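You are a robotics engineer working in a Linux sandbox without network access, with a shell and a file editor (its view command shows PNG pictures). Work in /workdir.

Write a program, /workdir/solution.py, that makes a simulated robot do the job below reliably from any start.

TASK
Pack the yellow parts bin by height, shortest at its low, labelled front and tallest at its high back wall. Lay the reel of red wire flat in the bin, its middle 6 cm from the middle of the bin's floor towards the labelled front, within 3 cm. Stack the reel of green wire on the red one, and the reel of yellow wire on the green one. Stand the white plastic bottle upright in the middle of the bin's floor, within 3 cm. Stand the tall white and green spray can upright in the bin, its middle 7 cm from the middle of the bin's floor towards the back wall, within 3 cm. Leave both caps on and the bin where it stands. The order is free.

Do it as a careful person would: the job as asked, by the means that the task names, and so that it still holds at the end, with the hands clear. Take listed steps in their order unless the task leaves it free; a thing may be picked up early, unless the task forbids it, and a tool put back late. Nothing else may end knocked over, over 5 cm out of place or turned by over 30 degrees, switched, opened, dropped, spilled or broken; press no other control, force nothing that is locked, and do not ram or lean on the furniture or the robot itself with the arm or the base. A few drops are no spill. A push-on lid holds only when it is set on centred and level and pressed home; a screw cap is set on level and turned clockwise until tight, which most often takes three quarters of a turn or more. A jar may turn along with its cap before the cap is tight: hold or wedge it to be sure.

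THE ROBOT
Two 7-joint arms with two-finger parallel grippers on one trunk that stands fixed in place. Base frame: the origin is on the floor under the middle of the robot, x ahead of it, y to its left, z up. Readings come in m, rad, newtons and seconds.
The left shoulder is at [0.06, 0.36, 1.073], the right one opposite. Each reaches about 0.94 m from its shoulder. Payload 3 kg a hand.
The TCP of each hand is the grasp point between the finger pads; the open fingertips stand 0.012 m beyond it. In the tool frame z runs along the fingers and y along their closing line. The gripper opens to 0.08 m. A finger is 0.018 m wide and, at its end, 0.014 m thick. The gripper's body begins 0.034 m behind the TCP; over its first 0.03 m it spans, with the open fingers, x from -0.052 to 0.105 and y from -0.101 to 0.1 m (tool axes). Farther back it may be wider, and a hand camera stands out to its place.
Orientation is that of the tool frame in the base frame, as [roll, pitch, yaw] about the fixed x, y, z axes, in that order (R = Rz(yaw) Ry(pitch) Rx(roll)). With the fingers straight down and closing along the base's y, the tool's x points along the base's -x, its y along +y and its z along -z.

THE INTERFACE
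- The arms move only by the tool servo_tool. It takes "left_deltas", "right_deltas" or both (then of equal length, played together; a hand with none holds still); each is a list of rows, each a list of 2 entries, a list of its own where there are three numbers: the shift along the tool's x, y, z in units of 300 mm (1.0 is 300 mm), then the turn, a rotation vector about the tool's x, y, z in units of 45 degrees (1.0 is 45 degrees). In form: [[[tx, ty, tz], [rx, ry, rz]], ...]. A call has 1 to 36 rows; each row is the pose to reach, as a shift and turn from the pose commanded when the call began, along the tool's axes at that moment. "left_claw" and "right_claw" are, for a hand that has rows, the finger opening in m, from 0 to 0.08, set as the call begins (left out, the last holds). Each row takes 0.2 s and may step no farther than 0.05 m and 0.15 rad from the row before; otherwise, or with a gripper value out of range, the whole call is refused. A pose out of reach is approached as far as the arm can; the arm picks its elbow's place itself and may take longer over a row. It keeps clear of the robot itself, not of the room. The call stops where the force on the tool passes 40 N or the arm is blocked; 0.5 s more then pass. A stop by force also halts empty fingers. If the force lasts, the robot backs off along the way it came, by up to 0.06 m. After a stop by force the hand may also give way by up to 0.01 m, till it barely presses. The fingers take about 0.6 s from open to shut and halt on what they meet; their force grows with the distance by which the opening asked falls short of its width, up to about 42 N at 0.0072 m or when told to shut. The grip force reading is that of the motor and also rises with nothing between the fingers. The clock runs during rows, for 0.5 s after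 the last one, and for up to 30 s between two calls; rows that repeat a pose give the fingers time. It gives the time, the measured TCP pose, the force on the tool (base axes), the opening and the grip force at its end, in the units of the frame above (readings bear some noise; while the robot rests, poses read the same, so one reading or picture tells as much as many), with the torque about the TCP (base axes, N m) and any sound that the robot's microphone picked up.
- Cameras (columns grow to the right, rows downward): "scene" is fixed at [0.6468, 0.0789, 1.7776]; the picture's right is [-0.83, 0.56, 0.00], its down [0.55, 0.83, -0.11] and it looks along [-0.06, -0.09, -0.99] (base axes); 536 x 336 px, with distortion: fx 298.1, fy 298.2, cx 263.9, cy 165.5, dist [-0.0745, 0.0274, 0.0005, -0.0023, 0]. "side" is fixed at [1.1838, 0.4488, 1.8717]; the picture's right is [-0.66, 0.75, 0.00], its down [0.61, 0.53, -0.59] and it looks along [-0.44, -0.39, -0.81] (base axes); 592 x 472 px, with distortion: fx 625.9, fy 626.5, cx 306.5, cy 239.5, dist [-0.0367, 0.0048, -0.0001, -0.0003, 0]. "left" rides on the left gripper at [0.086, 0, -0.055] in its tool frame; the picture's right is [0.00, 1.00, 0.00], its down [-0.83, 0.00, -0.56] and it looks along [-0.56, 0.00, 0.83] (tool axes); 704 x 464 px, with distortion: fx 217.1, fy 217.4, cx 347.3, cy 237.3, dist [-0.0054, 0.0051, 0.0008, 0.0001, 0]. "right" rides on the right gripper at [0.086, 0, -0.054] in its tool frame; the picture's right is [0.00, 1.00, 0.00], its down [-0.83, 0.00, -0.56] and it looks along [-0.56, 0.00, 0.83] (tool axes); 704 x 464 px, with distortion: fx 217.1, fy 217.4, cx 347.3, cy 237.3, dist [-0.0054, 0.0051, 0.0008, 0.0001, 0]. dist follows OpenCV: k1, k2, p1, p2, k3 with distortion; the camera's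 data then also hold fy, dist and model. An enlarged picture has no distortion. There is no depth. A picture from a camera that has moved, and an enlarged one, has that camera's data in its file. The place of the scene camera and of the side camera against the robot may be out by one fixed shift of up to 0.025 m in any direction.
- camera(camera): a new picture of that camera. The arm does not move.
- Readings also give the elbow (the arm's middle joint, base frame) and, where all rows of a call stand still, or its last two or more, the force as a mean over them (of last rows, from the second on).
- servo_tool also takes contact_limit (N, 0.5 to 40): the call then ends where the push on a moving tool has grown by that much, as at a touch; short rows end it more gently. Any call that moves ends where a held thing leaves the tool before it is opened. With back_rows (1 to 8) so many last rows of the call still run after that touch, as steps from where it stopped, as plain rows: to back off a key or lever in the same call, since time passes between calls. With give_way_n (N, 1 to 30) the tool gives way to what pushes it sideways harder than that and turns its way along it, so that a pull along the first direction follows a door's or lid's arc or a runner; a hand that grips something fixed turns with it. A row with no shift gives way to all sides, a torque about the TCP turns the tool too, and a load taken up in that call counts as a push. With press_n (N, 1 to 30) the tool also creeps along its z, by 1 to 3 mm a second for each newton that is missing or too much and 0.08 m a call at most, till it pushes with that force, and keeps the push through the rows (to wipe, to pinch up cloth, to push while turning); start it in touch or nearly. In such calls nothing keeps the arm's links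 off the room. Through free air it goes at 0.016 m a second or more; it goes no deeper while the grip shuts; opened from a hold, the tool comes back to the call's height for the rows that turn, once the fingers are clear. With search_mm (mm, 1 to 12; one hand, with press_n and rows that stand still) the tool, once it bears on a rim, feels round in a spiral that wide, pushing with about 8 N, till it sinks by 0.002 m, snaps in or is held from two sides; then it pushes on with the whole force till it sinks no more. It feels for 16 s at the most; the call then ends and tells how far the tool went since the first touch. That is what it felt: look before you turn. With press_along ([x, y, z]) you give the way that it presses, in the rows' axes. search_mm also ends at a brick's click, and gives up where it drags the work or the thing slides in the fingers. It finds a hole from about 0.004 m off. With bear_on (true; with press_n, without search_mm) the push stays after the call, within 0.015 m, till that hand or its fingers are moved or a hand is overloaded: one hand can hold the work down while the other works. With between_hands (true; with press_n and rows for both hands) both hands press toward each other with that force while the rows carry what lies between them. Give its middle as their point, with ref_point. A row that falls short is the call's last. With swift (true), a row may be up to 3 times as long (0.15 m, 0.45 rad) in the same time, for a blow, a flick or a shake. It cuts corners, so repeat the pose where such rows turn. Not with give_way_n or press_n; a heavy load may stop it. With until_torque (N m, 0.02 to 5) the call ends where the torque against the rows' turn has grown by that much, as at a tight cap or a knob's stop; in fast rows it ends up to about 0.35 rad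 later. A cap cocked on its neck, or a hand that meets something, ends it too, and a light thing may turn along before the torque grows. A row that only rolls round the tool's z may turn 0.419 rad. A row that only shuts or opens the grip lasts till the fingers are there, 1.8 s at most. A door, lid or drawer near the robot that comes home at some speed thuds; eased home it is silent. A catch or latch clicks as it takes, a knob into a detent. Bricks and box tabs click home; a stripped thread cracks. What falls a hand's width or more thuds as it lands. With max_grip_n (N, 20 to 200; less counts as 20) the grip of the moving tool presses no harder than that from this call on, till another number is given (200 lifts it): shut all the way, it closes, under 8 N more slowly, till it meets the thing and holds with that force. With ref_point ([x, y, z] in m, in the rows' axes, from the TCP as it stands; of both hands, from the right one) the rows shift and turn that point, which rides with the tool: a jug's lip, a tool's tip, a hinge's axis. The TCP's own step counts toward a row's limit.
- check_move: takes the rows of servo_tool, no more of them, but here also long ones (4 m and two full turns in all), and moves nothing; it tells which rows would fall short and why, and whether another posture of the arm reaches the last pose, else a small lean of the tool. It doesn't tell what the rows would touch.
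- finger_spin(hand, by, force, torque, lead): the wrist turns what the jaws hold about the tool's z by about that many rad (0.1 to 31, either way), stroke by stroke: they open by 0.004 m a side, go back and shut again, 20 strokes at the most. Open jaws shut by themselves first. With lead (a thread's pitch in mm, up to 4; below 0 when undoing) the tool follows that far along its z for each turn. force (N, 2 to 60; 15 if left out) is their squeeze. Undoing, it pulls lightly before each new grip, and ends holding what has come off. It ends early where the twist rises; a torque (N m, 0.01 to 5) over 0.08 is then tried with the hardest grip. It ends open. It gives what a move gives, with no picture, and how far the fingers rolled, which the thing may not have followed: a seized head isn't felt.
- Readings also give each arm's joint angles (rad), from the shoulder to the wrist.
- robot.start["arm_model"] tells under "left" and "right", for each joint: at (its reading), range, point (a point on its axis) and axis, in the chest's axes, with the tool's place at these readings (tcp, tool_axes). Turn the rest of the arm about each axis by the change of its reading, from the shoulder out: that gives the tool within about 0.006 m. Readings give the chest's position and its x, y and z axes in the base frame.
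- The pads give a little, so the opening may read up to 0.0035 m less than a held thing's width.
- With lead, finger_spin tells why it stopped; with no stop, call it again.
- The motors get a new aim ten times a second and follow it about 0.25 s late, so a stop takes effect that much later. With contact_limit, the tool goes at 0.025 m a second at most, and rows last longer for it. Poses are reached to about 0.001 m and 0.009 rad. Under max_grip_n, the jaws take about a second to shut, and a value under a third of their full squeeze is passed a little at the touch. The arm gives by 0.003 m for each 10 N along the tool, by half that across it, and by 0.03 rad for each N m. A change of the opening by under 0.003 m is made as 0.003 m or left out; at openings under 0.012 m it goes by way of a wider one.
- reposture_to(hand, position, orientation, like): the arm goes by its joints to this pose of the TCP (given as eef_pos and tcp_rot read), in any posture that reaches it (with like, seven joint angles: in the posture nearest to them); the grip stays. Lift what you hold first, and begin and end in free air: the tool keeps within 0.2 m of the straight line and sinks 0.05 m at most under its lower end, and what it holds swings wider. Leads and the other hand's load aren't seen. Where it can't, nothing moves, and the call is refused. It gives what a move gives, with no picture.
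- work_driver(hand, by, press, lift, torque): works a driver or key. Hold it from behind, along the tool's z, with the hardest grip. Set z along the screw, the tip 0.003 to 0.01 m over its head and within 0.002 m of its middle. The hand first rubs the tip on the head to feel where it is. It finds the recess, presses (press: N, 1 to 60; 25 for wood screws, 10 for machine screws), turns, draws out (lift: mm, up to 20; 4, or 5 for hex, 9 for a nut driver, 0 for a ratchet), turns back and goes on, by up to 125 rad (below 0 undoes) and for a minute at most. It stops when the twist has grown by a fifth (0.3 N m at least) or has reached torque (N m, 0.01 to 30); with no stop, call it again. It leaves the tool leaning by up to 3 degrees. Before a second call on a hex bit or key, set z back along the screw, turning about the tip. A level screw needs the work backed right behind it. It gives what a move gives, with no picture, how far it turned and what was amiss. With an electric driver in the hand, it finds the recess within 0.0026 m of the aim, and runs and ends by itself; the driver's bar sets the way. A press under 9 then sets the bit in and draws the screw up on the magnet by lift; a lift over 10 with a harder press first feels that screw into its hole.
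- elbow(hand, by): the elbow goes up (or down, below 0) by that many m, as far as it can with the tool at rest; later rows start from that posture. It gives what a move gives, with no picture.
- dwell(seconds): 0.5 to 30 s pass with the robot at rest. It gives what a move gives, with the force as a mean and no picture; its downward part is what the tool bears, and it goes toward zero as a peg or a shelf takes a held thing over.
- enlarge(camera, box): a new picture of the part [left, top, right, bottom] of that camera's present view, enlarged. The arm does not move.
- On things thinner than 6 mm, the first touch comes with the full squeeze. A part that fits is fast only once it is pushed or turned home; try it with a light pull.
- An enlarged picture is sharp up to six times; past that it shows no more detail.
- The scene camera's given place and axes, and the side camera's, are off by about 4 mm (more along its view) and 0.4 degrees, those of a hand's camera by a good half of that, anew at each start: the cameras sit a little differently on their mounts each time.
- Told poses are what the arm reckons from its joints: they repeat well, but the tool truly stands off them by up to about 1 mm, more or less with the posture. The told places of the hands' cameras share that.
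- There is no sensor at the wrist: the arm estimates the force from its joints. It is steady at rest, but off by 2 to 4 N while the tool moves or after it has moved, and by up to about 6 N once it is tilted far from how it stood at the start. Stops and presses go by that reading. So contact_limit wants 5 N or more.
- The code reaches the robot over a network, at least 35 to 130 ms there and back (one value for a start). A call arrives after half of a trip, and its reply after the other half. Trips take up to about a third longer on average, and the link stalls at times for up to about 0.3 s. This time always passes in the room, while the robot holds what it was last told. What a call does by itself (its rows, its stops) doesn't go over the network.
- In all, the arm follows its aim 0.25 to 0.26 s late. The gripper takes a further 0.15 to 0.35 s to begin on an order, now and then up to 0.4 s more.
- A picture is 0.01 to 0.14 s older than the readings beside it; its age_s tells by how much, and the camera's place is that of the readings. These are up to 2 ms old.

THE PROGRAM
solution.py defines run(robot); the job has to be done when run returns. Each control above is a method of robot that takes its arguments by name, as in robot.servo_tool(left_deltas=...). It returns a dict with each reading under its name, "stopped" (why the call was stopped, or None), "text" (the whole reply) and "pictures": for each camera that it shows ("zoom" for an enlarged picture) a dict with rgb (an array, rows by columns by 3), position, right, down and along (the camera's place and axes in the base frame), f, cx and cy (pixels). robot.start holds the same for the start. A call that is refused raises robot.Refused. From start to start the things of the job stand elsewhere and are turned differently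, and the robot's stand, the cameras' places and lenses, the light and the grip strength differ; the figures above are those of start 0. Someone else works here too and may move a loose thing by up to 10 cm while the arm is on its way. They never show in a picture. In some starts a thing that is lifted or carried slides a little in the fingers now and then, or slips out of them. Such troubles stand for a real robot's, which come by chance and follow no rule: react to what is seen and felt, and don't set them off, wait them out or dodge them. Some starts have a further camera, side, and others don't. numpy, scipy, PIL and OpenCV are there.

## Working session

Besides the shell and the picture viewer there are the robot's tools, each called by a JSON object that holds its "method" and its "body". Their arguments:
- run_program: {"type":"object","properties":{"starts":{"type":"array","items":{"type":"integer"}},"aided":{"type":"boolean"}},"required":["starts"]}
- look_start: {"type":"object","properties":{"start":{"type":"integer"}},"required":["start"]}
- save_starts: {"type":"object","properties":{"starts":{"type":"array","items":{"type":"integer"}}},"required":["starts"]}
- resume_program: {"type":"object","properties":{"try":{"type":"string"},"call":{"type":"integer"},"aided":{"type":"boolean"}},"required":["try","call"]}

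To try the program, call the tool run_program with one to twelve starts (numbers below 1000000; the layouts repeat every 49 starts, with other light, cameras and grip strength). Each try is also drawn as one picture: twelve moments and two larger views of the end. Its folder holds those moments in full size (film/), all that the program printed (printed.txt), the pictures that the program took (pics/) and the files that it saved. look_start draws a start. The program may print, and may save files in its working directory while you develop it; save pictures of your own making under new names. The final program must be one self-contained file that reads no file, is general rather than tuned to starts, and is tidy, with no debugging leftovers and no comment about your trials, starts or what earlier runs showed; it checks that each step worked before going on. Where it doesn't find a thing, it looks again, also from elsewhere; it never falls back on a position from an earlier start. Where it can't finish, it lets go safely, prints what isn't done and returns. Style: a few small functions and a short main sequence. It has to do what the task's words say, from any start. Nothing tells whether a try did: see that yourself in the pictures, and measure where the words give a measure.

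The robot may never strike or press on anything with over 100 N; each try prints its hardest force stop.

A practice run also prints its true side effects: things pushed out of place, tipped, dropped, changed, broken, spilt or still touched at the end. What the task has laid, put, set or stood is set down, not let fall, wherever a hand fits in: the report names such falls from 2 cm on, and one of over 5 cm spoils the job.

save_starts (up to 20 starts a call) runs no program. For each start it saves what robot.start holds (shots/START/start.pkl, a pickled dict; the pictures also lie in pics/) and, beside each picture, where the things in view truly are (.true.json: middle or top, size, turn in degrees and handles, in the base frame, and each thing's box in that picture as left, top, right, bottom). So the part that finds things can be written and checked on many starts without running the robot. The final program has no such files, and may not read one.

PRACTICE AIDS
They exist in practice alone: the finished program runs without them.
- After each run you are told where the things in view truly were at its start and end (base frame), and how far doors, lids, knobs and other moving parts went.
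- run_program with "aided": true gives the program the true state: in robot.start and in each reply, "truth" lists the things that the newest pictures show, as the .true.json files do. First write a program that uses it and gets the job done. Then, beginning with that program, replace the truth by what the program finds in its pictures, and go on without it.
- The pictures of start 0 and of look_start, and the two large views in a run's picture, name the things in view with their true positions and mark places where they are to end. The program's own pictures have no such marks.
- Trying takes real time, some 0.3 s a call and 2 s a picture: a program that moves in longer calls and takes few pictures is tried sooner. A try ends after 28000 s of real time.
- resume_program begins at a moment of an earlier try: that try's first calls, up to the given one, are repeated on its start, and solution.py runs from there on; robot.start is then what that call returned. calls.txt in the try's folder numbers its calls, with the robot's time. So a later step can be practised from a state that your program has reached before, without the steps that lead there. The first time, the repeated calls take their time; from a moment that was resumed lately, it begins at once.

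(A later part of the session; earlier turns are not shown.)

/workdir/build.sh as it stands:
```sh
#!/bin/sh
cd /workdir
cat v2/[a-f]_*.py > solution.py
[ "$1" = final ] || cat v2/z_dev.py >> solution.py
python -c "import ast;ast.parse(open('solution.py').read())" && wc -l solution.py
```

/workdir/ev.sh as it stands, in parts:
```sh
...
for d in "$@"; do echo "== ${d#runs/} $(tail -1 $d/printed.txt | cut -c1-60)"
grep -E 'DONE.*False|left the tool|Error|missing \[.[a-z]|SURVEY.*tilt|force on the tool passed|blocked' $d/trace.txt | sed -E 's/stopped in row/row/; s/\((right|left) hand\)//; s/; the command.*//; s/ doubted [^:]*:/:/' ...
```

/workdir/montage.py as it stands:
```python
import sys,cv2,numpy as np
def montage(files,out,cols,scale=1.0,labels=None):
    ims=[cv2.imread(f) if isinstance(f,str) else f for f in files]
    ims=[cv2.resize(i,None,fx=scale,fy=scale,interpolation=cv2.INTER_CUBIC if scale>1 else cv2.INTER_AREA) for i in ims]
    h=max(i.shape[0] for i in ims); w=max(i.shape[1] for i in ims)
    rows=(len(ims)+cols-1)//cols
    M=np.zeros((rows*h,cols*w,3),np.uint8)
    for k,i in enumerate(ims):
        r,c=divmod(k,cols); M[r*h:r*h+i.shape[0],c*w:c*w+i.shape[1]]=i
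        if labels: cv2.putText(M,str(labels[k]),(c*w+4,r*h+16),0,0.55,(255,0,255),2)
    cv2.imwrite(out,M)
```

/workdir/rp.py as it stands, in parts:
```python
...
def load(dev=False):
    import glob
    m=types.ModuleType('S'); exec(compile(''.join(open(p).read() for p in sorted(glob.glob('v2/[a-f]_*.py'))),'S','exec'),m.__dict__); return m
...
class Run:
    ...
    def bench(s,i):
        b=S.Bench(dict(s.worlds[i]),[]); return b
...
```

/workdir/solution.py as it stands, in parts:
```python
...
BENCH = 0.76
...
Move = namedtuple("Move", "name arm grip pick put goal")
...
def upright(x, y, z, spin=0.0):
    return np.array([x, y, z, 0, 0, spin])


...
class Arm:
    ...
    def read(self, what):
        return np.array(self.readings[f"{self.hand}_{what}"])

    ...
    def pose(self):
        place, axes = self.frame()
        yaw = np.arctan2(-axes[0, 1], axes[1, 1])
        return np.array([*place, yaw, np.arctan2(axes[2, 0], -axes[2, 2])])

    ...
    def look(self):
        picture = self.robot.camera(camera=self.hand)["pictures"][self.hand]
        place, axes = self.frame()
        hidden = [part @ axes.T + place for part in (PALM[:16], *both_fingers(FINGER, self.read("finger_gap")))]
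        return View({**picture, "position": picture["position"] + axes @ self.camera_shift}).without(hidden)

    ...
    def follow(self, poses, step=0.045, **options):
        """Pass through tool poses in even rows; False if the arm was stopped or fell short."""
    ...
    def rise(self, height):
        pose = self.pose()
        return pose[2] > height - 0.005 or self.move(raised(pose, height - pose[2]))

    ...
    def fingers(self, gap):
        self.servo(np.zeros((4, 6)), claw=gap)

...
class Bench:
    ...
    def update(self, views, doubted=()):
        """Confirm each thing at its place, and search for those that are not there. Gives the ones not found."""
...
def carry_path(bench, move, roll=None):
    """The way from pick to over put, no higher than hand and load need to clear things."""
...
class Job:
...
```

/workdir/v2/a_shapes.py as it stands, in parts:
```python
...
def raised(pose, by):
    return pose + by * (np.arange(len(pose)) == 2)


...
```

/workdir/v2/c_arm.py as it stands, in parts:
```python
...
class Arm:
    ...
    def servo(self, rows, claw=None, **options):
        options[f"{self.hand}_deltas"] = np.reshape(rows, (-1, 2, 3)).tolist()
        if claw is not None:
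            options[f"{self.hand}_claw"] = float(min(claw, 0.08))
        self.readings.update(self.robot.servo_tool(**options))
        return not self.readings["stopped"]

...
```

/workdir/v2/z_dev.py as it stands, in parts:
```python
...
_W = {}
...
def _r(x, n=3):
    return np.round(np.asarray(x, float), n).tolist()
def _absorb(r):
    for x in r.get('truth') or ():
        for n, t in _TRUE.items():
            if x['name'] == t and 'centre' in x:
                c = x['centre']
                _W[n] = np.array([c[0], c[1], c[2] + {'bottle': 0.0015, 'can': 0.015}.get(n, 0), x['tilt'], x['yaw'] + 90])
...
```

View /workdir/pics/m.png

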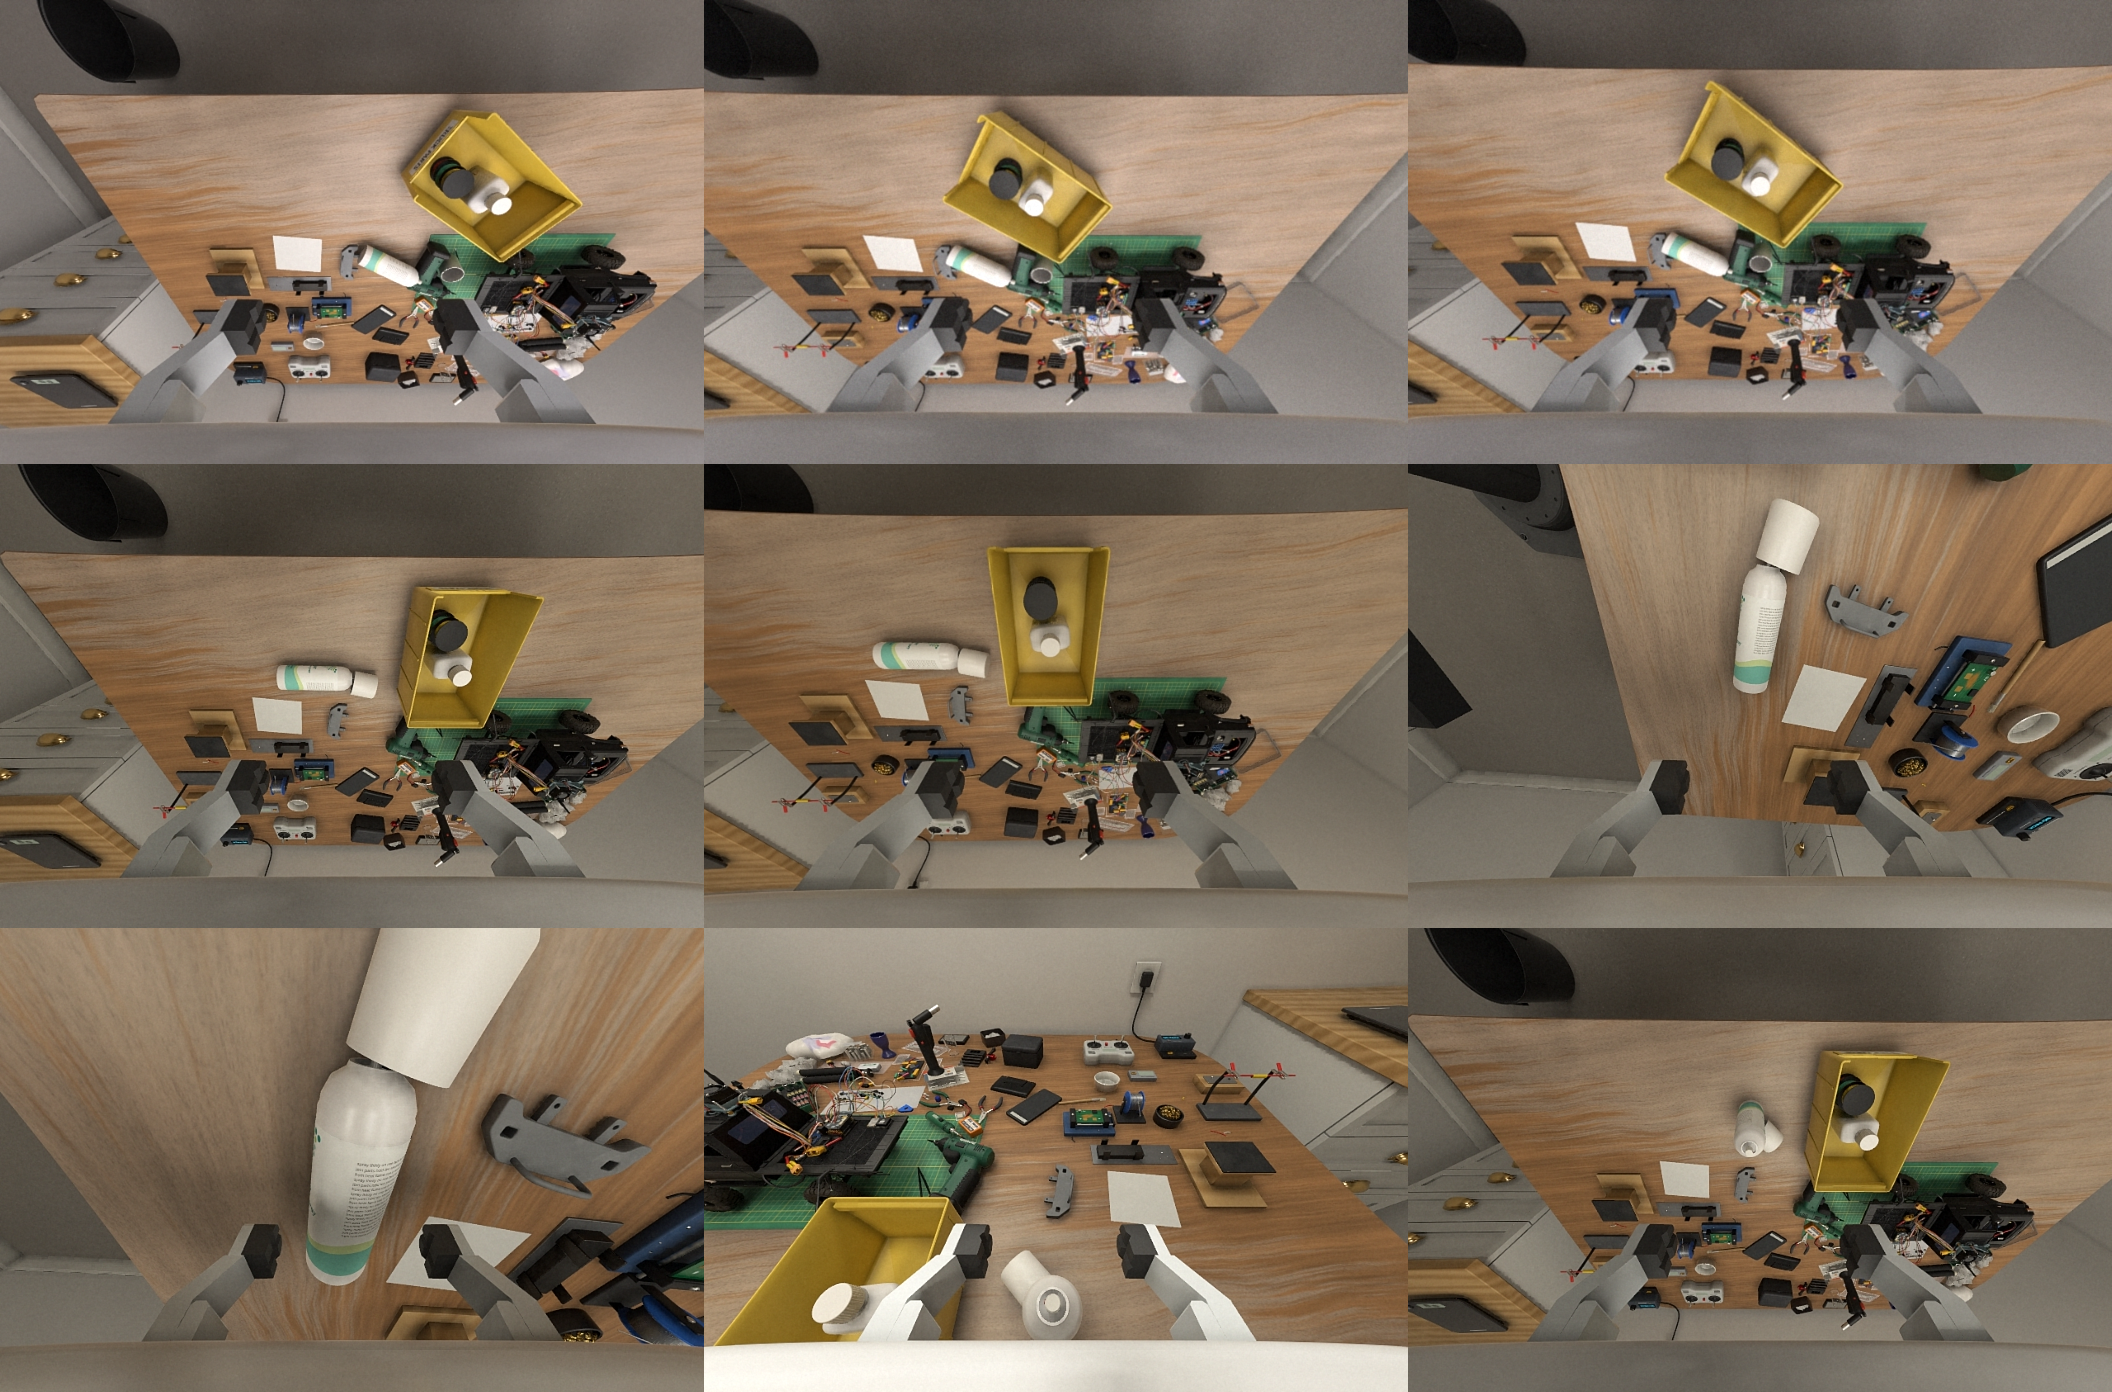

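```bash
cd /workdir && for d in runs/0{06,07,08,09,10,11,12,14,15,16}_*; do [ -f $d/trace.txt ] || continue; awk -v d=${d#runs/} '/^PLAN/{p=$0} /left the tool/{ if (p ~ /can|bottle/) {print d, p; print $0; f=1} } /^DONE/{ if(f){print $0; f=0} }' $d/trace.txt; done | sed -E 's/stopped in row/row/; s/; the command.*//' | cut -c1-190
```

```text
010_start52 PLAN bottle 3s -> ('can', 'right', [0.641, -0.529, 0.927, 6.109, 0.0], [0.8, -0.53, 0.927, 6.195, 0.0])
    430 t837 r rows5 [0.8, -0.531, 0.947] gap 0.0231 row 5 (right hand): the held thing left the tool
DONE can False can -113,-1 true [0.759, -0.53, 0.852, 0.0, 128.0]
011_start60 PLAN 1s -> ('bottle', 'right', 0.0495, [0.778, -0.102, 0.868, 3.142, 0.175], [0.719, 0.097, 0.872, 3.132, 0.17])
    60 t154 r rows9 [0.757, -0.029, 1.013] gap 0.0000 row 5 (right hand): the held thing left the tool
DONE bottle False bot 14,-49 a-1 true [0.765, -0.052, 0.819, 0.0, 2.0]
011_start60 PLAN 1s -> ('bottle', 'right', 0.0495, [0.764, -0.055, 0.868, 0.175, -0.175], [0.719, 0.097, 0.872, 0.165, -0.17])
    83 t223 r rows8 [0.761, -0.033, 1.015] gap 0.0000 row 4 (right hand): the held thing left the tool
DONE bottle False bot 4,-4 a5 true [0.763, -0.048, 0.819, 0.0, -1.0]
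011_start64 PLAN 1s -> ('bottle', 'right', 0.0495, [0.807, -0.371, 0.868, 3.142, 0.0], [0.72, 0.051, 0.872, 2.628, 0.0])
    59 t154 r rows16 [0.79, -0.296, 0.977] gap 0.0000 row 4 (right hand): the held thing left the tool
DONE bottle False bot 5,-29 a8 true [0.799, -0.343, 0.819, 0.0, 193.0]
011_start66 PLAN 1s -> ('bottle', 'right', 0.0495, [0.675, -0.236, 0.868, 2.793, 0.0], [0.65, 0.009, 0.872, 3.143, 0.0])
    60 t159 r rows10 [0.666, -0.181, 0.993] gap 0.0000 row 4 (right hand): the held thing left the tool
DONE bottle False bot -82,-49,36 a21 tilt 0/90.0 true [0.753, -0.185, 0.782, 90.0, 8.0]
014_start66 PLAN 1s -> ('can', 'right', 0.0755, [0.67, -0.517, 0.927, 0.873, 0.0], [0.69, 0.058, 0.931, 1.747, 0.0])
    86 t234 r rows18 [0.674, -0.416, 0.96] gap 0.0000 row 4 (right hand): the held thing left the tool
DONE can False can 3,-0 true [0.668, -0.511, 0.852, 0.0, 98.0]
014_start66 PLAN 1s -> ('can', 'right', 0.0755, [0.667, -0.509, 0.927, 2.443, 0.576], [0.69, 0.058, 0.931, 2.968, 0.58])
    291 t804 r rows17 [0.67, -0.394, 0.96] gap 0.0000 row 4 (right hand): the held thing left the tool
DONE can False can -3,-88,50 tilt 0/90.0 true [0.667, -0.417, 0.801, 90.0, 71.0]
014_start70 PLAN 1s -> ('can', 'right', 0.0755, [0.766, -0.335, 0.927, 0.175, -0.349], [0.783, 0.049, 0.931, 6.976, -0.35])
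    65 t171 r rows13 [0.774, -0.215, 0.96] gap 0.0000 row 4 (right hand): the held thing left the tool
DONE can False can -1,-123,50 tilt 0/90.0 true [0.771, -0.209, 0.801, 90.0, 269.0]
014_start71 PLAN 1s -> ('bottle', 'right', 0.0495, [0.785, -0.089, 0.868, 1.745, -0.175], [0.769, 0.05, 0.872, 0.178, -0.17])
    69 t181 r rows15 [0.782, -0.08, 0.992] gap 0.0000 row 4 (right hand): the held thing left the tool
DONE bottle False bot -7,3 a3 true [0.79, -0.091, 0.819, 0.0, 270.0]
014_start72 PLAN 1s -> ('bottle', 'right', 0.0495, [0.694, -0.076, 0.868, 1.047, -0.349], [0.771, 0.049, 0.872, 7.502, -0.35])
    68 t171 r rows9 [0.704, -0.056, 1.023] gap 0.0000 row 5 (right hand): the held thing left the tool
DONE bottle False bot -83,64,36 a62 tilt 0/90.0 true [0.774, -0.14, 0.782, 90.0, -61.0]
015_start66 PLAN 1s -> ('can', 'right', 0.0755, [0.67, -0.517, 0.927, 5.411, 0.0], [0.69, 0.058, 0.931, 6.285, 0.0])
    70 t202 r rows22 [0.674, -0.4, 0.963] gap 0.0000 row 8 (right hand): the held thing left the tool
DONE can False can -27,-81 true [0.696, -0.435, 0.852, 0.0, -24.0]
015_start76 PLAN 1s -> ('bottle', 'right', 0.0495, [0.669, -0.352, 0.868, 0.175, -0.349], [0.721, 0.049, 0.872, 1.228, -0.35])
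    236 t639 r rows22 [0.675, -0.297, 0.895] gap 0.0000 row 5 (right hand): the held thing left the tool
DONE bottle False bot 1,-1 a-14 true [0.668, -0.349, 0.819, 0.0, 133.0]
016_start101 PLAN 1s -> ('can', 'right', 0.0755, [0.821, -0.012, 0.927, 0.349, -0.576], [0.738, 0.162, 0.931, 6.896, -0.58])
    101 t265 r rows16 [0.808, 0.024, 1.051] gap 0.0000 row 7 (right hand): the held thing left the tool
DONE can False can -87,26,40 tilt 0/83.0 true [0.913, -0.037, 0.811, 83.0, 233.0]
016_start84 PLAN 1s -> ('bottle', 'right', 0.0495, [0.679, -0.309, 0.868, 6.109, 0.0], [0.668, 0.052, 0.872, 0.524, 0.0])
    74 t205 r rows22 [0.676, -0.26, 0.895] gap 0.0050 row 4 (right hand): the held thing left the tool
DONE bottle False bot -4,-7 a2 true [0.682, -0.303, 0.819, 0.0, 137.0]
016_start98 PLAN 1s -> ('bottle', 'right', 0.0495, [0.716, -0.048, 0.868, 1.571, 0.175], [0.721, 0.099, 0.872, 9.258, 0.17])
    91 t232 r rows18 [0.716, -0.047, 0.95] gap 0.0000 row 5 (right hand): the held thing left the tool
DONE bottle False bot 3,1 a-4 true [0.712, -0.049, 0.819, 0.0, -80.0]
016_start98 PLAN 1s -> ('can', 'right', 0.0755, [0.682, -0.399, 0.927, 0.0, -0.576], [0.784, 0.1, 0.931, 6.989, -0.58])
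    125 t324 r rows22 [0.718, -0.226, 0.96] gap 0.0350 row 11 (right hand): the held thing left the tool
DONE can False can -5,-199,50 tilt 0/90.0 true [0.688, -0.2, 0.801, 90.0, 80.0]
```

```bash
cd /workdir && grep -n -A12 "PLAN.*'can'" runs/016_start98/trace.txt | head -40 | cut -c1-200; sed -n 118,128p runs/016_start98/calls.txt | cut -c1-200; grep -n -B6 -A6 "left the tool" runs/016_start99/trace.txt | cut -c1-200;  grep -n -B8 -A3 "left the tool" runs/014_start70/trace.txt | cut -c1-200
```

```text
115:PLAN 1s -> ('can', 'right', 0.0755, [0.682, -0.399, 0.927, 0.0, -0.576], [0.784, 0.1, 0.931, 6.989, -0.58])
116-    118 t314 r rows22 [0.684, -0.375, 1.022] gap 0.0678  
117-    119 t315 r rows2 [0.682, -0.399, 1.019] gap 0.0678  
118-  LOOK True can 5,-1
119-    121 t317 r rows5 [0.685, -0.399, 0.977] gap 0.0678  
120-  LOOK True can 3,-1
121-    123 t320 r rows6 [0.683, -0.399, 0.927] gap 0.0678  
122-    124 t322 r rows4 [0.683, -0.398, 0.927] gap 0.0522  
123-    125 t324 r rows22 [0.718, -0.226, 0.96] gap 0.0350 stopped in row 11 (right hand): the held thing left the tool; the commanded pose is now the measured 
124-    126 t327 r rows4 [0.718, -0.226, 0.96] gap 0.0614  
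125-DONE can False can -5,-199,50 tilt 0/90.0 true [0.688, -0.2, 0.801, 90.0, 80.0]
126-    127 t328 r rows2 [0.718, -0.227, 1.019] gap 0.0614  
127-    128 t329 r rows6 [0.629, -0.4, 1.149] gap 0.0801  
--
135:PLAN 4s -> ('can', 'right', 0.03, [0.694, -0.156, 0.786, 1.416, 0.175], [0.68, -0.09, 0.882, 6.989, -1.4])
136-    140 t370 l rows10 [0.421, 0.448, 1.12] gap 0.0801  
137-    141 t373 r rows11 [0.694, -0.156, 1.019] gap 0.0680  
138-  LOOK True can 2,13,-15 tilt 90/90.0
139-    143 t381 r rows19 [0.696, -0.158, 0.835] gap 0.0680  
140-  LOOK True can 3,13,-15 tilt 90/90.0
141-    145 t384 r rows5 [0.695, -0.157, 0.786] gap 0.0680  
142-    146 t386 r rows4 [0.695, -0.157, 0.786] gap 0.0513  
143-    147 t390 r rows17 [0.681, -0.089, 0.961] gap 0.0513  
144-    148 t395 r rows22 [0.68, -0.09, 0.882] gap 0.0513 stopped in row 22 (right hand): the force on the tool changed by as much as was asked; the commanded 
145-    149 t397 r rows4 [0.679, -0.091, 0.882] gap 0.0614  
146-    150 t398 r rows4 [0.679, -0.091, 1.02] gap 0.0614  
147-  LOOK False can 1,-0
--
156:PLAN 1s -> ('can', 'right', 0.0755, [0.68, -0.09, 0.927, 1.745, 0.576], [0.784, 0.1, 0.931, 9.433, 0.58])
157-    163 t419 l rows10 [0.422, 0.451, 1.118] gap 0.0801  
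158-    164 t423 r rows14 [0.679, -0.092, 1.022] gap 0.0680  
159-  LOOK True can -0,-0
160-    166 t426 r rows5 [0.678, -0.089, 0.976] gap 0.0680  
161-  LOOK True can 0,0
162-    168 t429 r rows5 [0.679, -0.089, 0.927] gap 0.0680  
163-    169 t431 r rows4 [0.679, -0.089, 0.926] gap 0.0503  
164-    170 t434 r rows17 [0.783, 0.099, 1.09] gap 0.0503  
165-    171 t440 r rows22 [0.784, 0.1, 1.003] gap 0.0503  
166-    172 t444 r rows20 [0.784, 0.1, 0.93] gap 0.0503 stopped in row 20 (right hand): the force on the tool changed by as much as was asked; the commanded 
167-    173 t446 r rows4 [0.784, 0.1, 0.93] gap 0.0614  
118 314.0 s servo_tool
119 315.0 s servo_tool
120 315.0 s camera
121 317.3 s servo_tool
122 317.4 s camera
123 320.0 s servo_tool
124 321.8 s servo_tool
125 324.5 s servo_tool
126 326.6 s servo_tool
127 327.6 s servo_tool
128 329.3 s servo_tool
39-    41 t120 l rows21 [0.715, -0.143, 1.019] gap 0.0690  
40-  LOOK True gre -3,-1
41-    43 t128 l rows19 [0.714, -0.142, 0.828] gap 0.0690  
42-  LOOK True gre -2,-0
43-    45 t131 l rows5 [0.714, -0.142, 0.779] gap 0.0690  
44-    46 t133 l rows4 [0.714, -0.142, 0.779] gap 0.0524  
45:    47 t137 l rows19 [0.714, 0.034, 0.902] gap 0.0302 stopped in row 17 (left hand): the held thing left the tool; the commanded pose is now the measured  
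46-    48 t139 l rows4 [0.714, 0.034, 0.902] gap 0.0619  
47-DONE green reel False gre -14,-152,-4 tilt 0/180.0 true [0.729, 0.011, 0.776, 180.0, -78.0]
48-    49 t140 r rows5 [0.63, -0.4, 1.15] gap 0.0799  
49-    50 t142 l rows3 [0.714, 0.034, 1.02] gap 0.0619  
50-    51 t145 l rows14 [0.629, 0.4, 1.15] gap 0.0799  
51-    54 t147 r rows6 [0.631, -0.139, 1.15] gap 0.0799  
63-DONE bottle True bot 2,0 a1 true [0.719, 0.052, 0.823, 0.0, 6.0]
64-PLAN 1s -> ('can', 'right', 0.0755, [0.766, -0.335, 0.927, 0.175, -0.349], [0.783, 0.049, 0.931, 6.976, -0.35])
65-    59 t162 r rows9 [0.764, -0.334, 1.021] gap 0.0683  
66-  LOOK True can 3,2
67-    61 t165 r rows5 [0.769, -0.332, 0.976] gap 0.0683  
68-  LOOK True can 4,2
69-    63 t167 r rows5 [0.77, -0.332, 0.927] gap 0.0683  
70-    64 t169 r rows4 [0.77, -0.332, 0.928] gap 0.0515  
71:    65 t171 r rows13 [0.774, -0.215, 0.96] gap 0.0000 stopped in row 4 (right hand): the held thing left the tool; the commanded pose is now the measured  
72-    66 t173 r rows4 [0.774, -0.215, 0.96] gap 0.0608  
73-DONE can False can -1,-123,50 tilt 0/90.0 true [0.771, -0.209, 0.801, 90.0, 269.0]
74-    67 t174 r rows2 [0.774, -0.216, 1.02] gap 0.0608  
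```

```bash
cd /workdir && cat >> v2/z_dev.py <<'E'
def _resumed(p, name, call):
    """Dev only: a Job for a resumed try, from the earlier try's log."""
    log = _pickle.load(open(f'/workdir/runs/{name}/log.pkl', 'rb'))
    now, start = p.start, dict(log[0][2])
    start['pictures'] = {k: {**q, 'rgb': cv2.imdecode(q['rgb'], 1)} for k, q in start['pictures'].items()}
    for _, _, r in log[:call + 1]: _absorb(r)
    p.start = start; p.log[0] = log[0]
    job = Job(p)
    for _, _, r in log[:call + 1]: job.arms[0].readings.update({k: v for k, v in r.items() if k != 'pictures'})
    p.log.append(('resume', {}, {**job.arms[0].readings, 'pictures': {}, 'truth': [x for _, _, r in log[:call + 1] for x in r.get('truth') or ()]}))
    job.bench.poses = {n: upright(*w[:3], np.radians(w[4])) for n, w in _W.items()}
    job.bench.poses['bin'][2] = BENCH + 0.0625
    return job
E
cat > mk.sh <<'E'
#!/bin/sh
# mk.sh test.py : dev build whose _run is replaced by the test's
cd /workdir; ./build.sh; cat "$1" >> solution.py
E
chmod +x mk.sh
cat > dev/r1.py <<'E'
def _run(p):
    job = _resumed(p, '016_start98', 124)
    print({n: _r(q) for n, q in job.bench.poses.items()})
    arm = job.arms[0]
    put = np.array([0.784, 0.1, 0.931, 6.989, -0.58])
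    move = Move('can', arm, 0.0755, arm.pose(), put, None)
    path = carry_path(job.bench, move, arm.read("joint angles")[6])
    print(_r(path[::6]))
    arm.follow(path, step=0.02)
    arm.fingers(0.08); arm.rise(1.15); arm.look()
    print(_W['can'])
E
./mk.sh dev/r1.py; python - <<'E'
from rp import *
R=Run('016_start98'); print([x for x in R.log[0][2]['truth'] if x['name']=='parts bin']); print(R.job.bench.poses)
E
```

```text
985 solution.py
[{'name': 'parts bin', 'top': [0.71, 0.1, 0.764], 'size': [0.136, 0.221], 'yaw': -90.0}, {'name': 'parts bin', 'centre': [0.71, 0.1, 0.822], 'size': [0.15, 0.235, 0.125], 'yaw': -90.0, 'tilt': 0, 'foot_top_z': [0.76, 0.885], 'handles': [[0.596, 0.1, 0.825]]}]
{}
```

{"method": "resume_program", "body": {"try": "016_start98", "call": 124, "aided": true}}

```text
start 98: the program ran to its end; ended at 329 s after 4 calls; force stops 0; side effects: none; picture: runs/017_start98/film.png
truly, at the start (base frame, m): red wire reel middle [0.657, -0.211, 0.772], turned -4.0 degrees; parts bin top [0.71, 0.1, 0.764], turned -90.0 degrees; green wire reel middle [0.652, -0.123, 0.772], turned 44.0 degrees; yellow wire reel middle [0.673, 0.321, 0.772], turned -167.0 degrees; alcohol bottle middle [0.715, -0.049, 0.818], turned -176.0 degrees; activator can middle [0.68, -0.398, 0.837], turned 15.0 degrees; can cap middle [0.68, -0.398, 0.92], turned 15.0 degrees; lid middle [0.715, -0.049, 0.87], turned -176.0 degrees; parts bin middle [0.71, 0.1, 0.822], turned -90.0 degrees; radio aerial middle [0.873, 0.223, 0.859], turned to 0.6 degrees (shut -45.0, open 3.0); motor lead middle [0.897, 0.286, 0.863], turned to -0.0 degrees (shut 0.0, open 60.0); cab door middle [0.891, 0.392, 0.862], turned to 0.0 degrees (shut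 0.0, open 65.0); battery socket middle [0.921, 0.257, 0.869], turned to 0.0 degrees (shut -25.0, open 0.0); video lead middle [0.949, 0.311, 0.935], turned to 0.0 degrees (shut -50.0, open 50.0); video loom middle [0.937, 0.299, 0.898], turned to -0.0 degrees (shut -25.0, open 25.0); rear wheel middle [0.881, 0.268, 0.796], turned to 0.0 degrees (shut 0.0, open 360.0)
truly, at the end (base frame, m): red wire reel middle [0.66, 0.086, 0.776], turned -9.0 degrees; parts bin top [0.71, 0.1, 0.764], turned -90.0 degrees; green wire reel middle [0.663, 0.085, 0.8], turned -40.0 degrees; yellow wire reel middle [0.662, 0.083, 0.824], turned -67.0 degrees; alcohol bottle middle [0.722, 0.1, 0.822], turned -90.0 degrees; activator can middle [0.659, -0.202, 0.837], turned 118.0 degrees; can cap middle [0.659, -0.202, 0.92], turned 118.0 degrees; lid middle [0.722, 0.1, 0.874], turned -90.0 degrees; fresh paper towel middle [0.9, -0.27, 0.76], its own corners [[0.852, -0.205, 0.76], [0.839, -0.324, 0.76], [0.948, -0.335, 0.76], [0.961, -0.216, 0.76]], 100% lying open; printed bumper middle [0.911, -0.116, 0.778], turned -10.0 degrees
truly, parts that move: radio aerial turns from -45 (shut) to 3 (open) degrees: 0.6 at the start, 0.6 to 0.6 on the way, 0.6 at the end; motor lead turns from 0 (shut) to 60 (open) degrees: -0 at the start, -0 to -0 on the way, -0 at the end; cab door turns from 0 (shut) to 65 (open) degrees: 0 at the start, 0 to 0 on the way, 0 at the end; battery socket turns from -25 (shut) to 0 (open) degrees: 0 at the start, 0 to 0 on the way, 0 at the end; video lead turns from -50 (shut) to 50 (open) degrees: 0 at the start, 0 to 0 on the way, 0 at the end; video loom turns from -25 (shut) to 25 (open) degrees: -0 at the start, -0 to -0 on the way, -0 at the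 end; rear wheel turns from 0 (shut) to 360 (open) degrees: 0 at the start, 0 to 0 on the way, 0 at the end; cooling fan turns from 0 (shut) to 360 (open) degrees: 0 at the start, 0 to 0 on the way, 0 at the end
{'red reel': [0.66, 0.086, 0.776, 0.0, 0.0, 1.414], 'green reel': [0.663, 0.085, 0.8, 0.0, 0.0, 0.873], 'yellow reel': [0.662, 0.083, 0.824, 0.0, 0.0, 0.401], 'bottle': [0.722, 0.1, 0.823, 0.0, 0.0, 0.0], 'can': [0.68, -0.398, 0.853, 0.0, 0.0, 1.833], 'bin': [0.71, 0.1, 0.822, 0.0, 0.0, 0.0]}
[[0.683, -0.398, 0.959, -0.004, -0.579], [0.695, -0.34, 0.959, 0.08, -0.579], [0.706, -0.281, 0.959, 0.163, -0.579], [0.718, -0.222, 0.959, 0.247, -0.579], [0.73, -0.164, 0.959, 0.33, -0.579], [0.742, -0.105, 0.959, 0.414, -0.58], [0.754, -0.047, 1.028, 0.497, -0.58], [0.766, 0.012, 1.089, 0.581, -0.58], [0.778, 0.071, 1.089, 0.664, -0.58]]
[ 6.59e-01 -2.02e-01  8.52e-01  0.00e+00  2.08e+02]
```

```bash
cd /workdir && cat runs/017_start98/trace.txt | cut -c1-200; cat > dev/r1.py <<'E'
FORCE, EXTRA = 20, 0.0
def _run(p):
    job = _resumed(p, '016_start98', 123)
    arm = job.arms[0]
    arm.servo(np.zeros((7, 6)), claw=0, max_grip_n=FORCE)
    put = np.array([0.784, 0.1, 0.931, 6.989, -0.58])
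    move = Move('can', arm, 0.0755, arm.pose(), put, None)
    path = carry_path(job.bench, move, arm.read("joint angles")[6])
    path[:, 2] += EXTRA
    print(arm.read('finger_gap'), arm.read('grip_force'))
    arm.follow(path, step=0.02)
    print(_r(arm.pose()), arm.read('finger_gap'))
    arm.fingers(0.08); arm.rise(1.15); arm.look()
    print(_r(_W['can']))
E
./mk.sh dev/r1.py
```

```text
    1 t325 r rows22 [0.719, -0.216, 0.959] gap 0.0000 stopped in row 12 (right hand): the held thing left the tool; the commanded pose is now the measured 
    2 t327 r rows4 [0.719, -0.217, 0.959] gap 0.0794  
    3 t328 r rows5 [0.72, -0.216, 1.15] gap 0.0794  
985 solution.py
```

{"method": "resume_program", "body": {"try": "016_start98", "call": 123, "aided": true}}

```text
start 98: the program ran to its end; ended at 330 s after 5 calls; force stops 0; side effects: activator tipped; picture: runs/018_start98/film.png
truly, at the start (base frame, m): red wire reel middle [0.657, -0.211, 0.772], turned -4.0 degrees; parts bin top [0.71, 0.1, 0.764], turned -90.0 degrees; green wire reel middle [0.652, -0.123, 0.772], turned 44.0 degrees; yellow wire reel middle [0.673, 0.321, 0.772], turned -167.0 degrees; alcohol bottle middle [0.715, -0.049, 0.818], turned -176.0 degrees; activator can middle [0.68, -0.398, 0.837], turned 15.0 degrees; can cap middle [0.68, -0.398, 0.92], turned 15.0 degrees; lid middle [0.715, -0.049, 0.87], turned -176.0 degrees; parts bin middle [0.71, 0.1, 0.822], turned -90.0 degrees; radio aerial middle [0.873, 0.223, 0.859], turned to 0.6 degrees (shut -45.0, open 3.0); motor lead middle [0.897, 0.286, 0.863], turned to -0.0 degrees (shut 0.0, open 60.0); cab door middle [0.891, 0.392, 0.862], turned to 0.0 degrees (shut 0.0, open 65.0); battery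 socket middle [0.921, 0.257, 0.869], turned to 0.0 degrees (shut -25.0, open 0.0); video lead middle [0.949, 0.311, 0.935], turned to 0.0 degrees (shut -50.0, open 50.0); video loom middle [0.937, 0.299, 0.898], turned to -0.0 degrees (shut -25.0, open 25.0); rear wheel middle [0.881, 0.268, 0.796], turned to 0.0 degrees (shut 0.0, open 360.0)
truly, at the end (base frame, m): red wire reel middle [0.66, 0.086, 0.776], turned -9.0 degrees; parts bin top [0.71, 0.1, 0.764], turned -90.0 degrees; green wire reel middle [0.663, 0.085, 0.8], turned -40.0 degrees; yellow wire reel middle [0.662, 0.083, 0.824], turned -67.0 degrees; alcohol bottle middle [0.722, 0.1, 0.822], turned -90.0 degrees; activator can middle [0.696, -0.191, 0.786], turned 4.0 degrees; can cap middle [0.69, -0.109, 0.786], turned 4.0 degrees; lid middle [0.722, 0.1, 0.874], turned -90.0 degrees; fresh paper towel middle [0.9, -0.27, 0.76], its own corners [[0.852, -0.205, 0.76], [0.839, -0.324, 0.76], [0.948, -0.335, 0.76], [0.961, -0.216, 0.76]], 100% lying open; printed bumper middle [0.911, -0.116, 0.778], turned -10.0 degrees
truly, parts that move: radio aerial turns from -45 (shut) to 3 (open) degrees: 0.6 at the start, 0.6 to 0.6 on the way, 0.6 at the end; motor lead turns from 0 (shut) to 60 (open) degrees: -0 at the start, -0 to -0 on the way, -0 at the end; cab door turns from 0 (shut) to 65 (open) degrees: 0 at the start, 0 to 0 on the way, 0 at the end; battery socket turns from -25 (shut) to 0 (open) degrees: 0 at the start, 0 to 0 on the way, 0 at the end; video lead turns from -50 (shut) to 50 (open) degrees: 0 at the start, 0 to 0 on the way, 0 at the end; video loom turns from -25 (shut) to 25 (open) degrees: -0 at the start, -0 to -0 on the way, -0 at the end; rear wheel turns from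 0 (shut) to 360 (open) degrees: 0 at the start, 0 to 0 on the way, 0 at the end; cooling fan turns from 0 (shut) to 360 (open) degrees: 0 at the start, 0 to 0 on the way, 0 at the end
0.0522 18.7
[0.719, -0.224, 0.963, 0.242, -0.579] 0.0
[0.696, -0.191, 0.801, 90.0, 94.0]
```

```bash
cd /workdir && sed -i 's/^FORCE, EXTRA = .*/FORCE, EXTRA = 200, 0.02/' dev/r1.py && ./mk.sh dev/r1.py
```

```text
985 solution.py
```

{"method": "resume_program", "body": {"try": "016_start98", "call": 123, "aided": true}}

```text
start 98: the program ran to its end; ended at 333 s after 6 calls; force stops 0; side effects: activator was dropped, not set down; activator can was let fall 15 cm into its place; picture: runs/019_start98/film.png
truly, at the start (base frame, m): red wire reel middle [0.657, -0.211, 0.772], turned -4.0 degrees; parts bin top [0.71, 0.1, 0.764], turned -90.0 degrees; green wire reel middle [0.652, -0.123, 0.772], turned 44.0 degrees; yellow wire reel middle [0.673, 0.321, 0.772], turned -167.0 degrees; alcohol bottle middle [0.715, -0.049, 0.818], turned -176.0 degrees; activator can middle [0.68, -0.398, 0.837], turned 15.0 degrees; can cap middle [0.68, -0.398, 0.92], turned 15.0 degrees; lid middle [0.715, -0.049, 0.87], turned -176.0 degrees; parts bin middle [0.71, 0.1, 0.822], turned -90.0 degrees; radio aerial middle [0.873, 0.223, 0.859], turned to 0.6 degrees (shut -45.0, open 3.0); motor lead middle [0.897, 0.286, 0.863], turned to -0.0 degrees (shut 0.0, open 60.0); cab door middle [0.891, 0.392, 0.862], turned to 0.0 degrees (shut 0.0, open 65.0); battery socket middle [0.921, 0.257, 0.869], turned to 0.0 degrees (shut -25.0, open 0.0); video lead middle [0.949, 0.311, 0.935], turned to 0.0 degrees (shut -50.0, open 50.0); video loom middle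 [0.937, 0.299, 0.898], turned to -0.0 degrees (shut -25.0, open 25.0); rear wheel middle [0.881, 0.268, 0.796], turned to 0.0 degrees (shut 0.0, open 360.0)
truly, at the end (base frame, m): red wire reel middle [0.66, 0.086, 0.776], turned -9.0 degrees; green wire reel middle [0.663, 0.085, 0.8], turned -40.0 degrees; yellow wire reel middle [0.662, 0.083, 0.824], turned -67.0 degrees; alcohol bottle middle [0.722, 0.1, 0.822], turned -90.0 degrees; activator can middle [0.782, 0.098, 0.841], turned 56.0 degrees; can cap middle [0.782, 0.098, 0.924], turned 56.0 degrees; lid middle [0.722, 0.1, 0.874], turned -90.0 degrees; radio aerial middle [0.873, 0.223, 0.859], turned to 0.6 degrees (shut -45.0, open 3.0); video lead middle [0.949, 0.311, 0.935], turned to 0.0 degrees (shut -50.0, open 50.0); battery socket middle [0.921, 0.257, 0.869], turned to 0.0 degrees (shut -25.0, open 0.0); parts bin middle [0.71, 0.1, 0.822], turned -90.0 degrees; video loom middle [0.937, 0.299, 0.898], turned to -0.0 degrees (shut -25.0, open 25.0); motor lead middle [0.897, 0.286, 0.863], turned to -0.0 degrees (shut 0.0, open 60.0); cooling fan middle [0.95, 0.347, 0.946], turned to 0.0 degrees (shut 0.0, open 360.0); video aerial middle [0.967, 0.348, 0.961], turned to 0.0 degrees (shut -50.0, open 50.0); looped wires middle [1.029, 0.226, 0.895], turned to -0.0 degrees (shut -50.0, open 50.0)
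truly, parts that move: radio aerial turns from -45 (shut) to 3 (open) degrees: 0.6 at the start, 0.6 to 0.6 on the way, 0.6 at the end; motor lead turns from 0 (shut) to 60 (open) degrees: -0 at the start, -0 to -0 on the way, -0 at the end; cab door turns from 0 (shut) to 65 (open) degrees: 0 at the start, 0 to 0 on the way, 0 at the end; battery socket turns from -25 (shut) to 0 (open) degrees: 0 at the start, 0 to 0 on the way, 0 at the end; video lead turns from -50 (shut) to 50 (open) degrees: 0 at the start, 0 to 0 on the way, 0 at the end; video loom turns from -25 (shut) to 25 (open) degrees: -0 at the start, -0 to -0 on the way, -0 at the end; rear wheel turns from 0 (shut) to 360 (open) degrees: 0 at the start, 0 to 0 on the way, 0 at the end; driver trigger slides from 0 (shut) to 6 (open) mm: -0 at the start, -0 to -0 on the way, -0 at the end
0.0522 23.4
[0.784, 0.1, 1.11, 0.707, -0.586] 0.0522
[0.782, 0.098, 0.856, 0.0, 146.0]
```

```bash
cd /workdir && grep -A9 "PLAN.*'can'" runs/016_start102/trace.txt | cut -c1-160; grep -A9 "PLAN.*'can'" runs/016_start103/trace.txt | cut -c1-160
```

```text
PLAN 1s -> ('can', 'right', 0.0755, [0.733, -0.135, 0.927, 0.349, -0.175], [0.773, 0.017, 0.931, 0.435, -0.17])
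    60 t172 r rows5 [0.734, -0.136, 1.021] gap 0.0679  
  LOOK True can 2,2
    62 t174 r rows5 [0.735, -0.132, 0.976] gap 0.0679  
  LOOK True can 4,3
    64 t177 r rows5 [0.738, -0.132, 0.927] gap 0.0679  
    65 t179 r rows4 [0.737, -0.132, 0.927] gap 0.0518  
    66 t183 r rows15 [0.774, 0.017, 1.091] gap 0.0518  
    67 t188 r rows22 [0.773, 0.017, 1.003] gap 0.0518  
    68 t193 r rows20 [0.773, 0.018, 0.931] gap 0.0518 stopped in row 20 (right hand): the force on the tool changed by as much as was asked; the commanded 
PLAN 1s -> ('can', 'right', 0.0755, [0.694, -0.26, 0.927, 6.109, -0.349], [0.733, 0.097, 0.931, 0.177, -0.35])
    60 t176 r rows20 [0.695, -0.26, 1.02] gap 0.0681  
  LOOK True can 1,0
    62 t178 r rows5 [0.694, -0.259, 0.977] gap 0.0681  
  LOOK True can 1,-0
    64 t181 r rows5 [0.694, -0.259, 0.927] gap 0.0681  
    65 t183 r rows4 [0.694, -0.26, 0.927] gap 0.0522  
    66 t188 r rows22 [0.73, 0.068, 1.088] gap 0.0522  
    67 t189 r rows2 [0.733, 0.097, 1.09] gap 0.0522  
    68 t194 r rows22 [0.733, 0.097, 1.003] gap 0.0522  
```

```bash
cd /workdir && cat > dev/r2.py <<'E'
def _run(p):
    job = _resumed(p, '016_start103', 62)
    arm = job.arms[0]
    for lift, pitch in [(0.053, -0.576)] * 3 + [(0.053, 0)] * 2 + [(0.033, 0)] * 2 + [(0.033, -0.576)] * 3:
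        arm.look(); c = _W['can'].copy()
        if c[3] > 3: break
        way = 1 if c[1] < -0.3 else -1
        pick = np.array([c[0], c[1], 0.927, 0, pitch])
        arm.rise(1.0); arm.move(raised(pick, 0.07), claw=0.07); arm.move(pick, step=0.02); arm.fingers(0)
        g = arm.read('finger_gap')
        arm.move(raised(pick, lift), step=0.02)
        arm.move(raised(pick, lift) + (0, 0.12 * way, 0, 0, 0), step=0.02, claw=0.0525)
        arm.fingers(0.08); arm.rise(1.03); arm.move(np.array([c[0] + 0.03, c[1], 1.05, 0, 0])); arm.look()
        print(lift, pitch, way, round(float(g), 4), _r(_W['can'] - c))
E
./mk.sh dev/r2.py
```

```text
985 solution.py
```

{"method": "resume_program", "body": {"try": "016_start103", "call": 62, "aided": true}}

```text
start 103: the program ran to its end; ended at 255 s after 62 calls; force stops 0; side effects: activator tipped; activator was dropped, not set down; picture: runs/020_start103/film.png
truly, at the start (base frame, m): red wire reel middle [0.616, -0.235, 0.772], turned 95.0 degrees; parts bin top [0.66, 0.1, 0.764], turned -90.0 degrees; green wire reel middle [0.64, -0.125, 0.772], turned 67.0 degrees; yellow wire reel middle [0.604, 0.325, 0.772], turned 37.0 degrees; alcohol bottle middle [0.736, -0.032, 0.818], turned -102.0 degrees; activator can middle [0.693, -0.259, 0.837], turned -170.0 degrees; can cap middle [0.693, -0.259, 0.92], turned -170.0 degrees; lid middle [0.736, -0.032, 0.87], turned -102.0 degrees; parts bin middle [0.66, 0.1, 0.822], turned -90.0 degrees; radio aerial middle [0.823, 0.223, 0.859], turned to 0.6 degrees (shut -45.0, open 3.0); fresh paper towel middle [0.85, -0.27, 0.76], its own corners [[0.802, -0.205, 0.76], [0.789, -0.324, 0.76], [0.898, -0.335, 0.76], [0.911, -0.216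, 0.76]], 100% lying open; motor lead middle [0.847, 0.286, 0.863], turned to -0.0 degrees (shut 0.0, open 60.0); printed bumper middle [0.861, -0.116, 0.778], turned -10.0 degrees; battery socket middle [0.871, 0.257, 0.869], turned to 0.0 degrees (shut -25.0, open 0.0)
truly, at the end (base frame, m): red wire reel middle [0.608, 0.086, 0.776], turned 60.0 degrees; parts bin top [0.66, 0.1, 0.764], turned -90.0 degrees; green wire reel middle [0.612, 0.085, 0.8], turned 8.0 degrees; yellow wire reel middle [0.609, 0.082, 0.824], turned 7.0 degrees; alcohol bottle middle [0.671, 0.096, 0.822], turned -82.0 degrees; activator can middle [0.801, -0.28, 0.786], turned 98.0 degrees; can cap middle [0.882, -0.268, 0.786], turned 98.0 degrees; fresh paper towel middle [0.851, -0.269, 0.76], its own corners [[0.801, -0.205, 0.76], [0.792, -0.325, 0.76], [0.901, -0.333, 0.76], [0.911, -0.213, 0.76]], 100% lying open; work stand middle [0.895, -0.436, 0.793], turned -90.0 degrees; printed bumper middle [0.861, -0.116, 0.778], turned -10.0 degrees; soldering pen rest middle [0.955, -0.278, 0.775], turned -90.0 degrees; sprung clamp jaw middle [1.05, -0.228, 0.783], slid to -0.0002 (shut -0.002, open 0.01); lid middle [0.671, 0.096, 0.874], turned -82.0 degrees; circuit board middle [1.05, -0.19, 0.793], turned -90.0 degrees; solder reel middle [1.09, -0.3, 0.8], turned to 0.0 degrees (shut 0.0, open 360.0); board clamp middle [1.05, -0.19, 0.777], turned -90.0 degrees
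truly, parts that move: radio aerial turns from -45 (shut) to 3 (open) degrees: 0.6 at the start, 0.6 to 0.6 on the way, 0.6 at the end; motor lead turns from 0 (shut) to 60 (open) degrees: -0 at the start, -0 to -0 on the way, -0 at the end; battery socket turns from -25 (shut) to 0 (open) degrees: 0 at the start, 0 to 0 on the way, 0 at the end; cooling fan turns from 0 (shut) to 360 (open) degrees: 0 at the start, 0 to 0 on the way, 0 at the end; truck camera turns from 0 (shut) to 48 (open) degrees: -0 at the start, -0 to -0 on the way, -0 at the end; video aerial turns from -50 (shut) to 50 (open) degrees: 0 at the start, 0 to 0 on the way, 0 at the end; video lead turns from -50 (shut) to 50 (open) degrees: 0 at the start, 0 to 0 on the way, 0 at the end; cab door turns from 0 (shut) to 65 (open) degrees: 0 at the start, 0 to 0 on the way, 0 at the end
0.053 -0.576 -1 0.0515 [0.001, -0.024, 0.0, 0.0, -1.0]
0.053 -0.576 -1 0.0513 [0.001, -0.023, 0.0, 0.0, 0.0]
0.053 -0.576 1 0.0513 [0.0, 0.025, 0.0, 0.0, 0.0]
0.053 0 -1 0.0515 [0.001, -0.031, 0.0, 0.0, 0.0]
0.053 0 1 0.0515 [-0.002, 0.017, 0.0, 0.0, 0.0]
0.033 0 -1 0.0515 [0.107, 0.015, -0.051, 90.0, 269.0]
```

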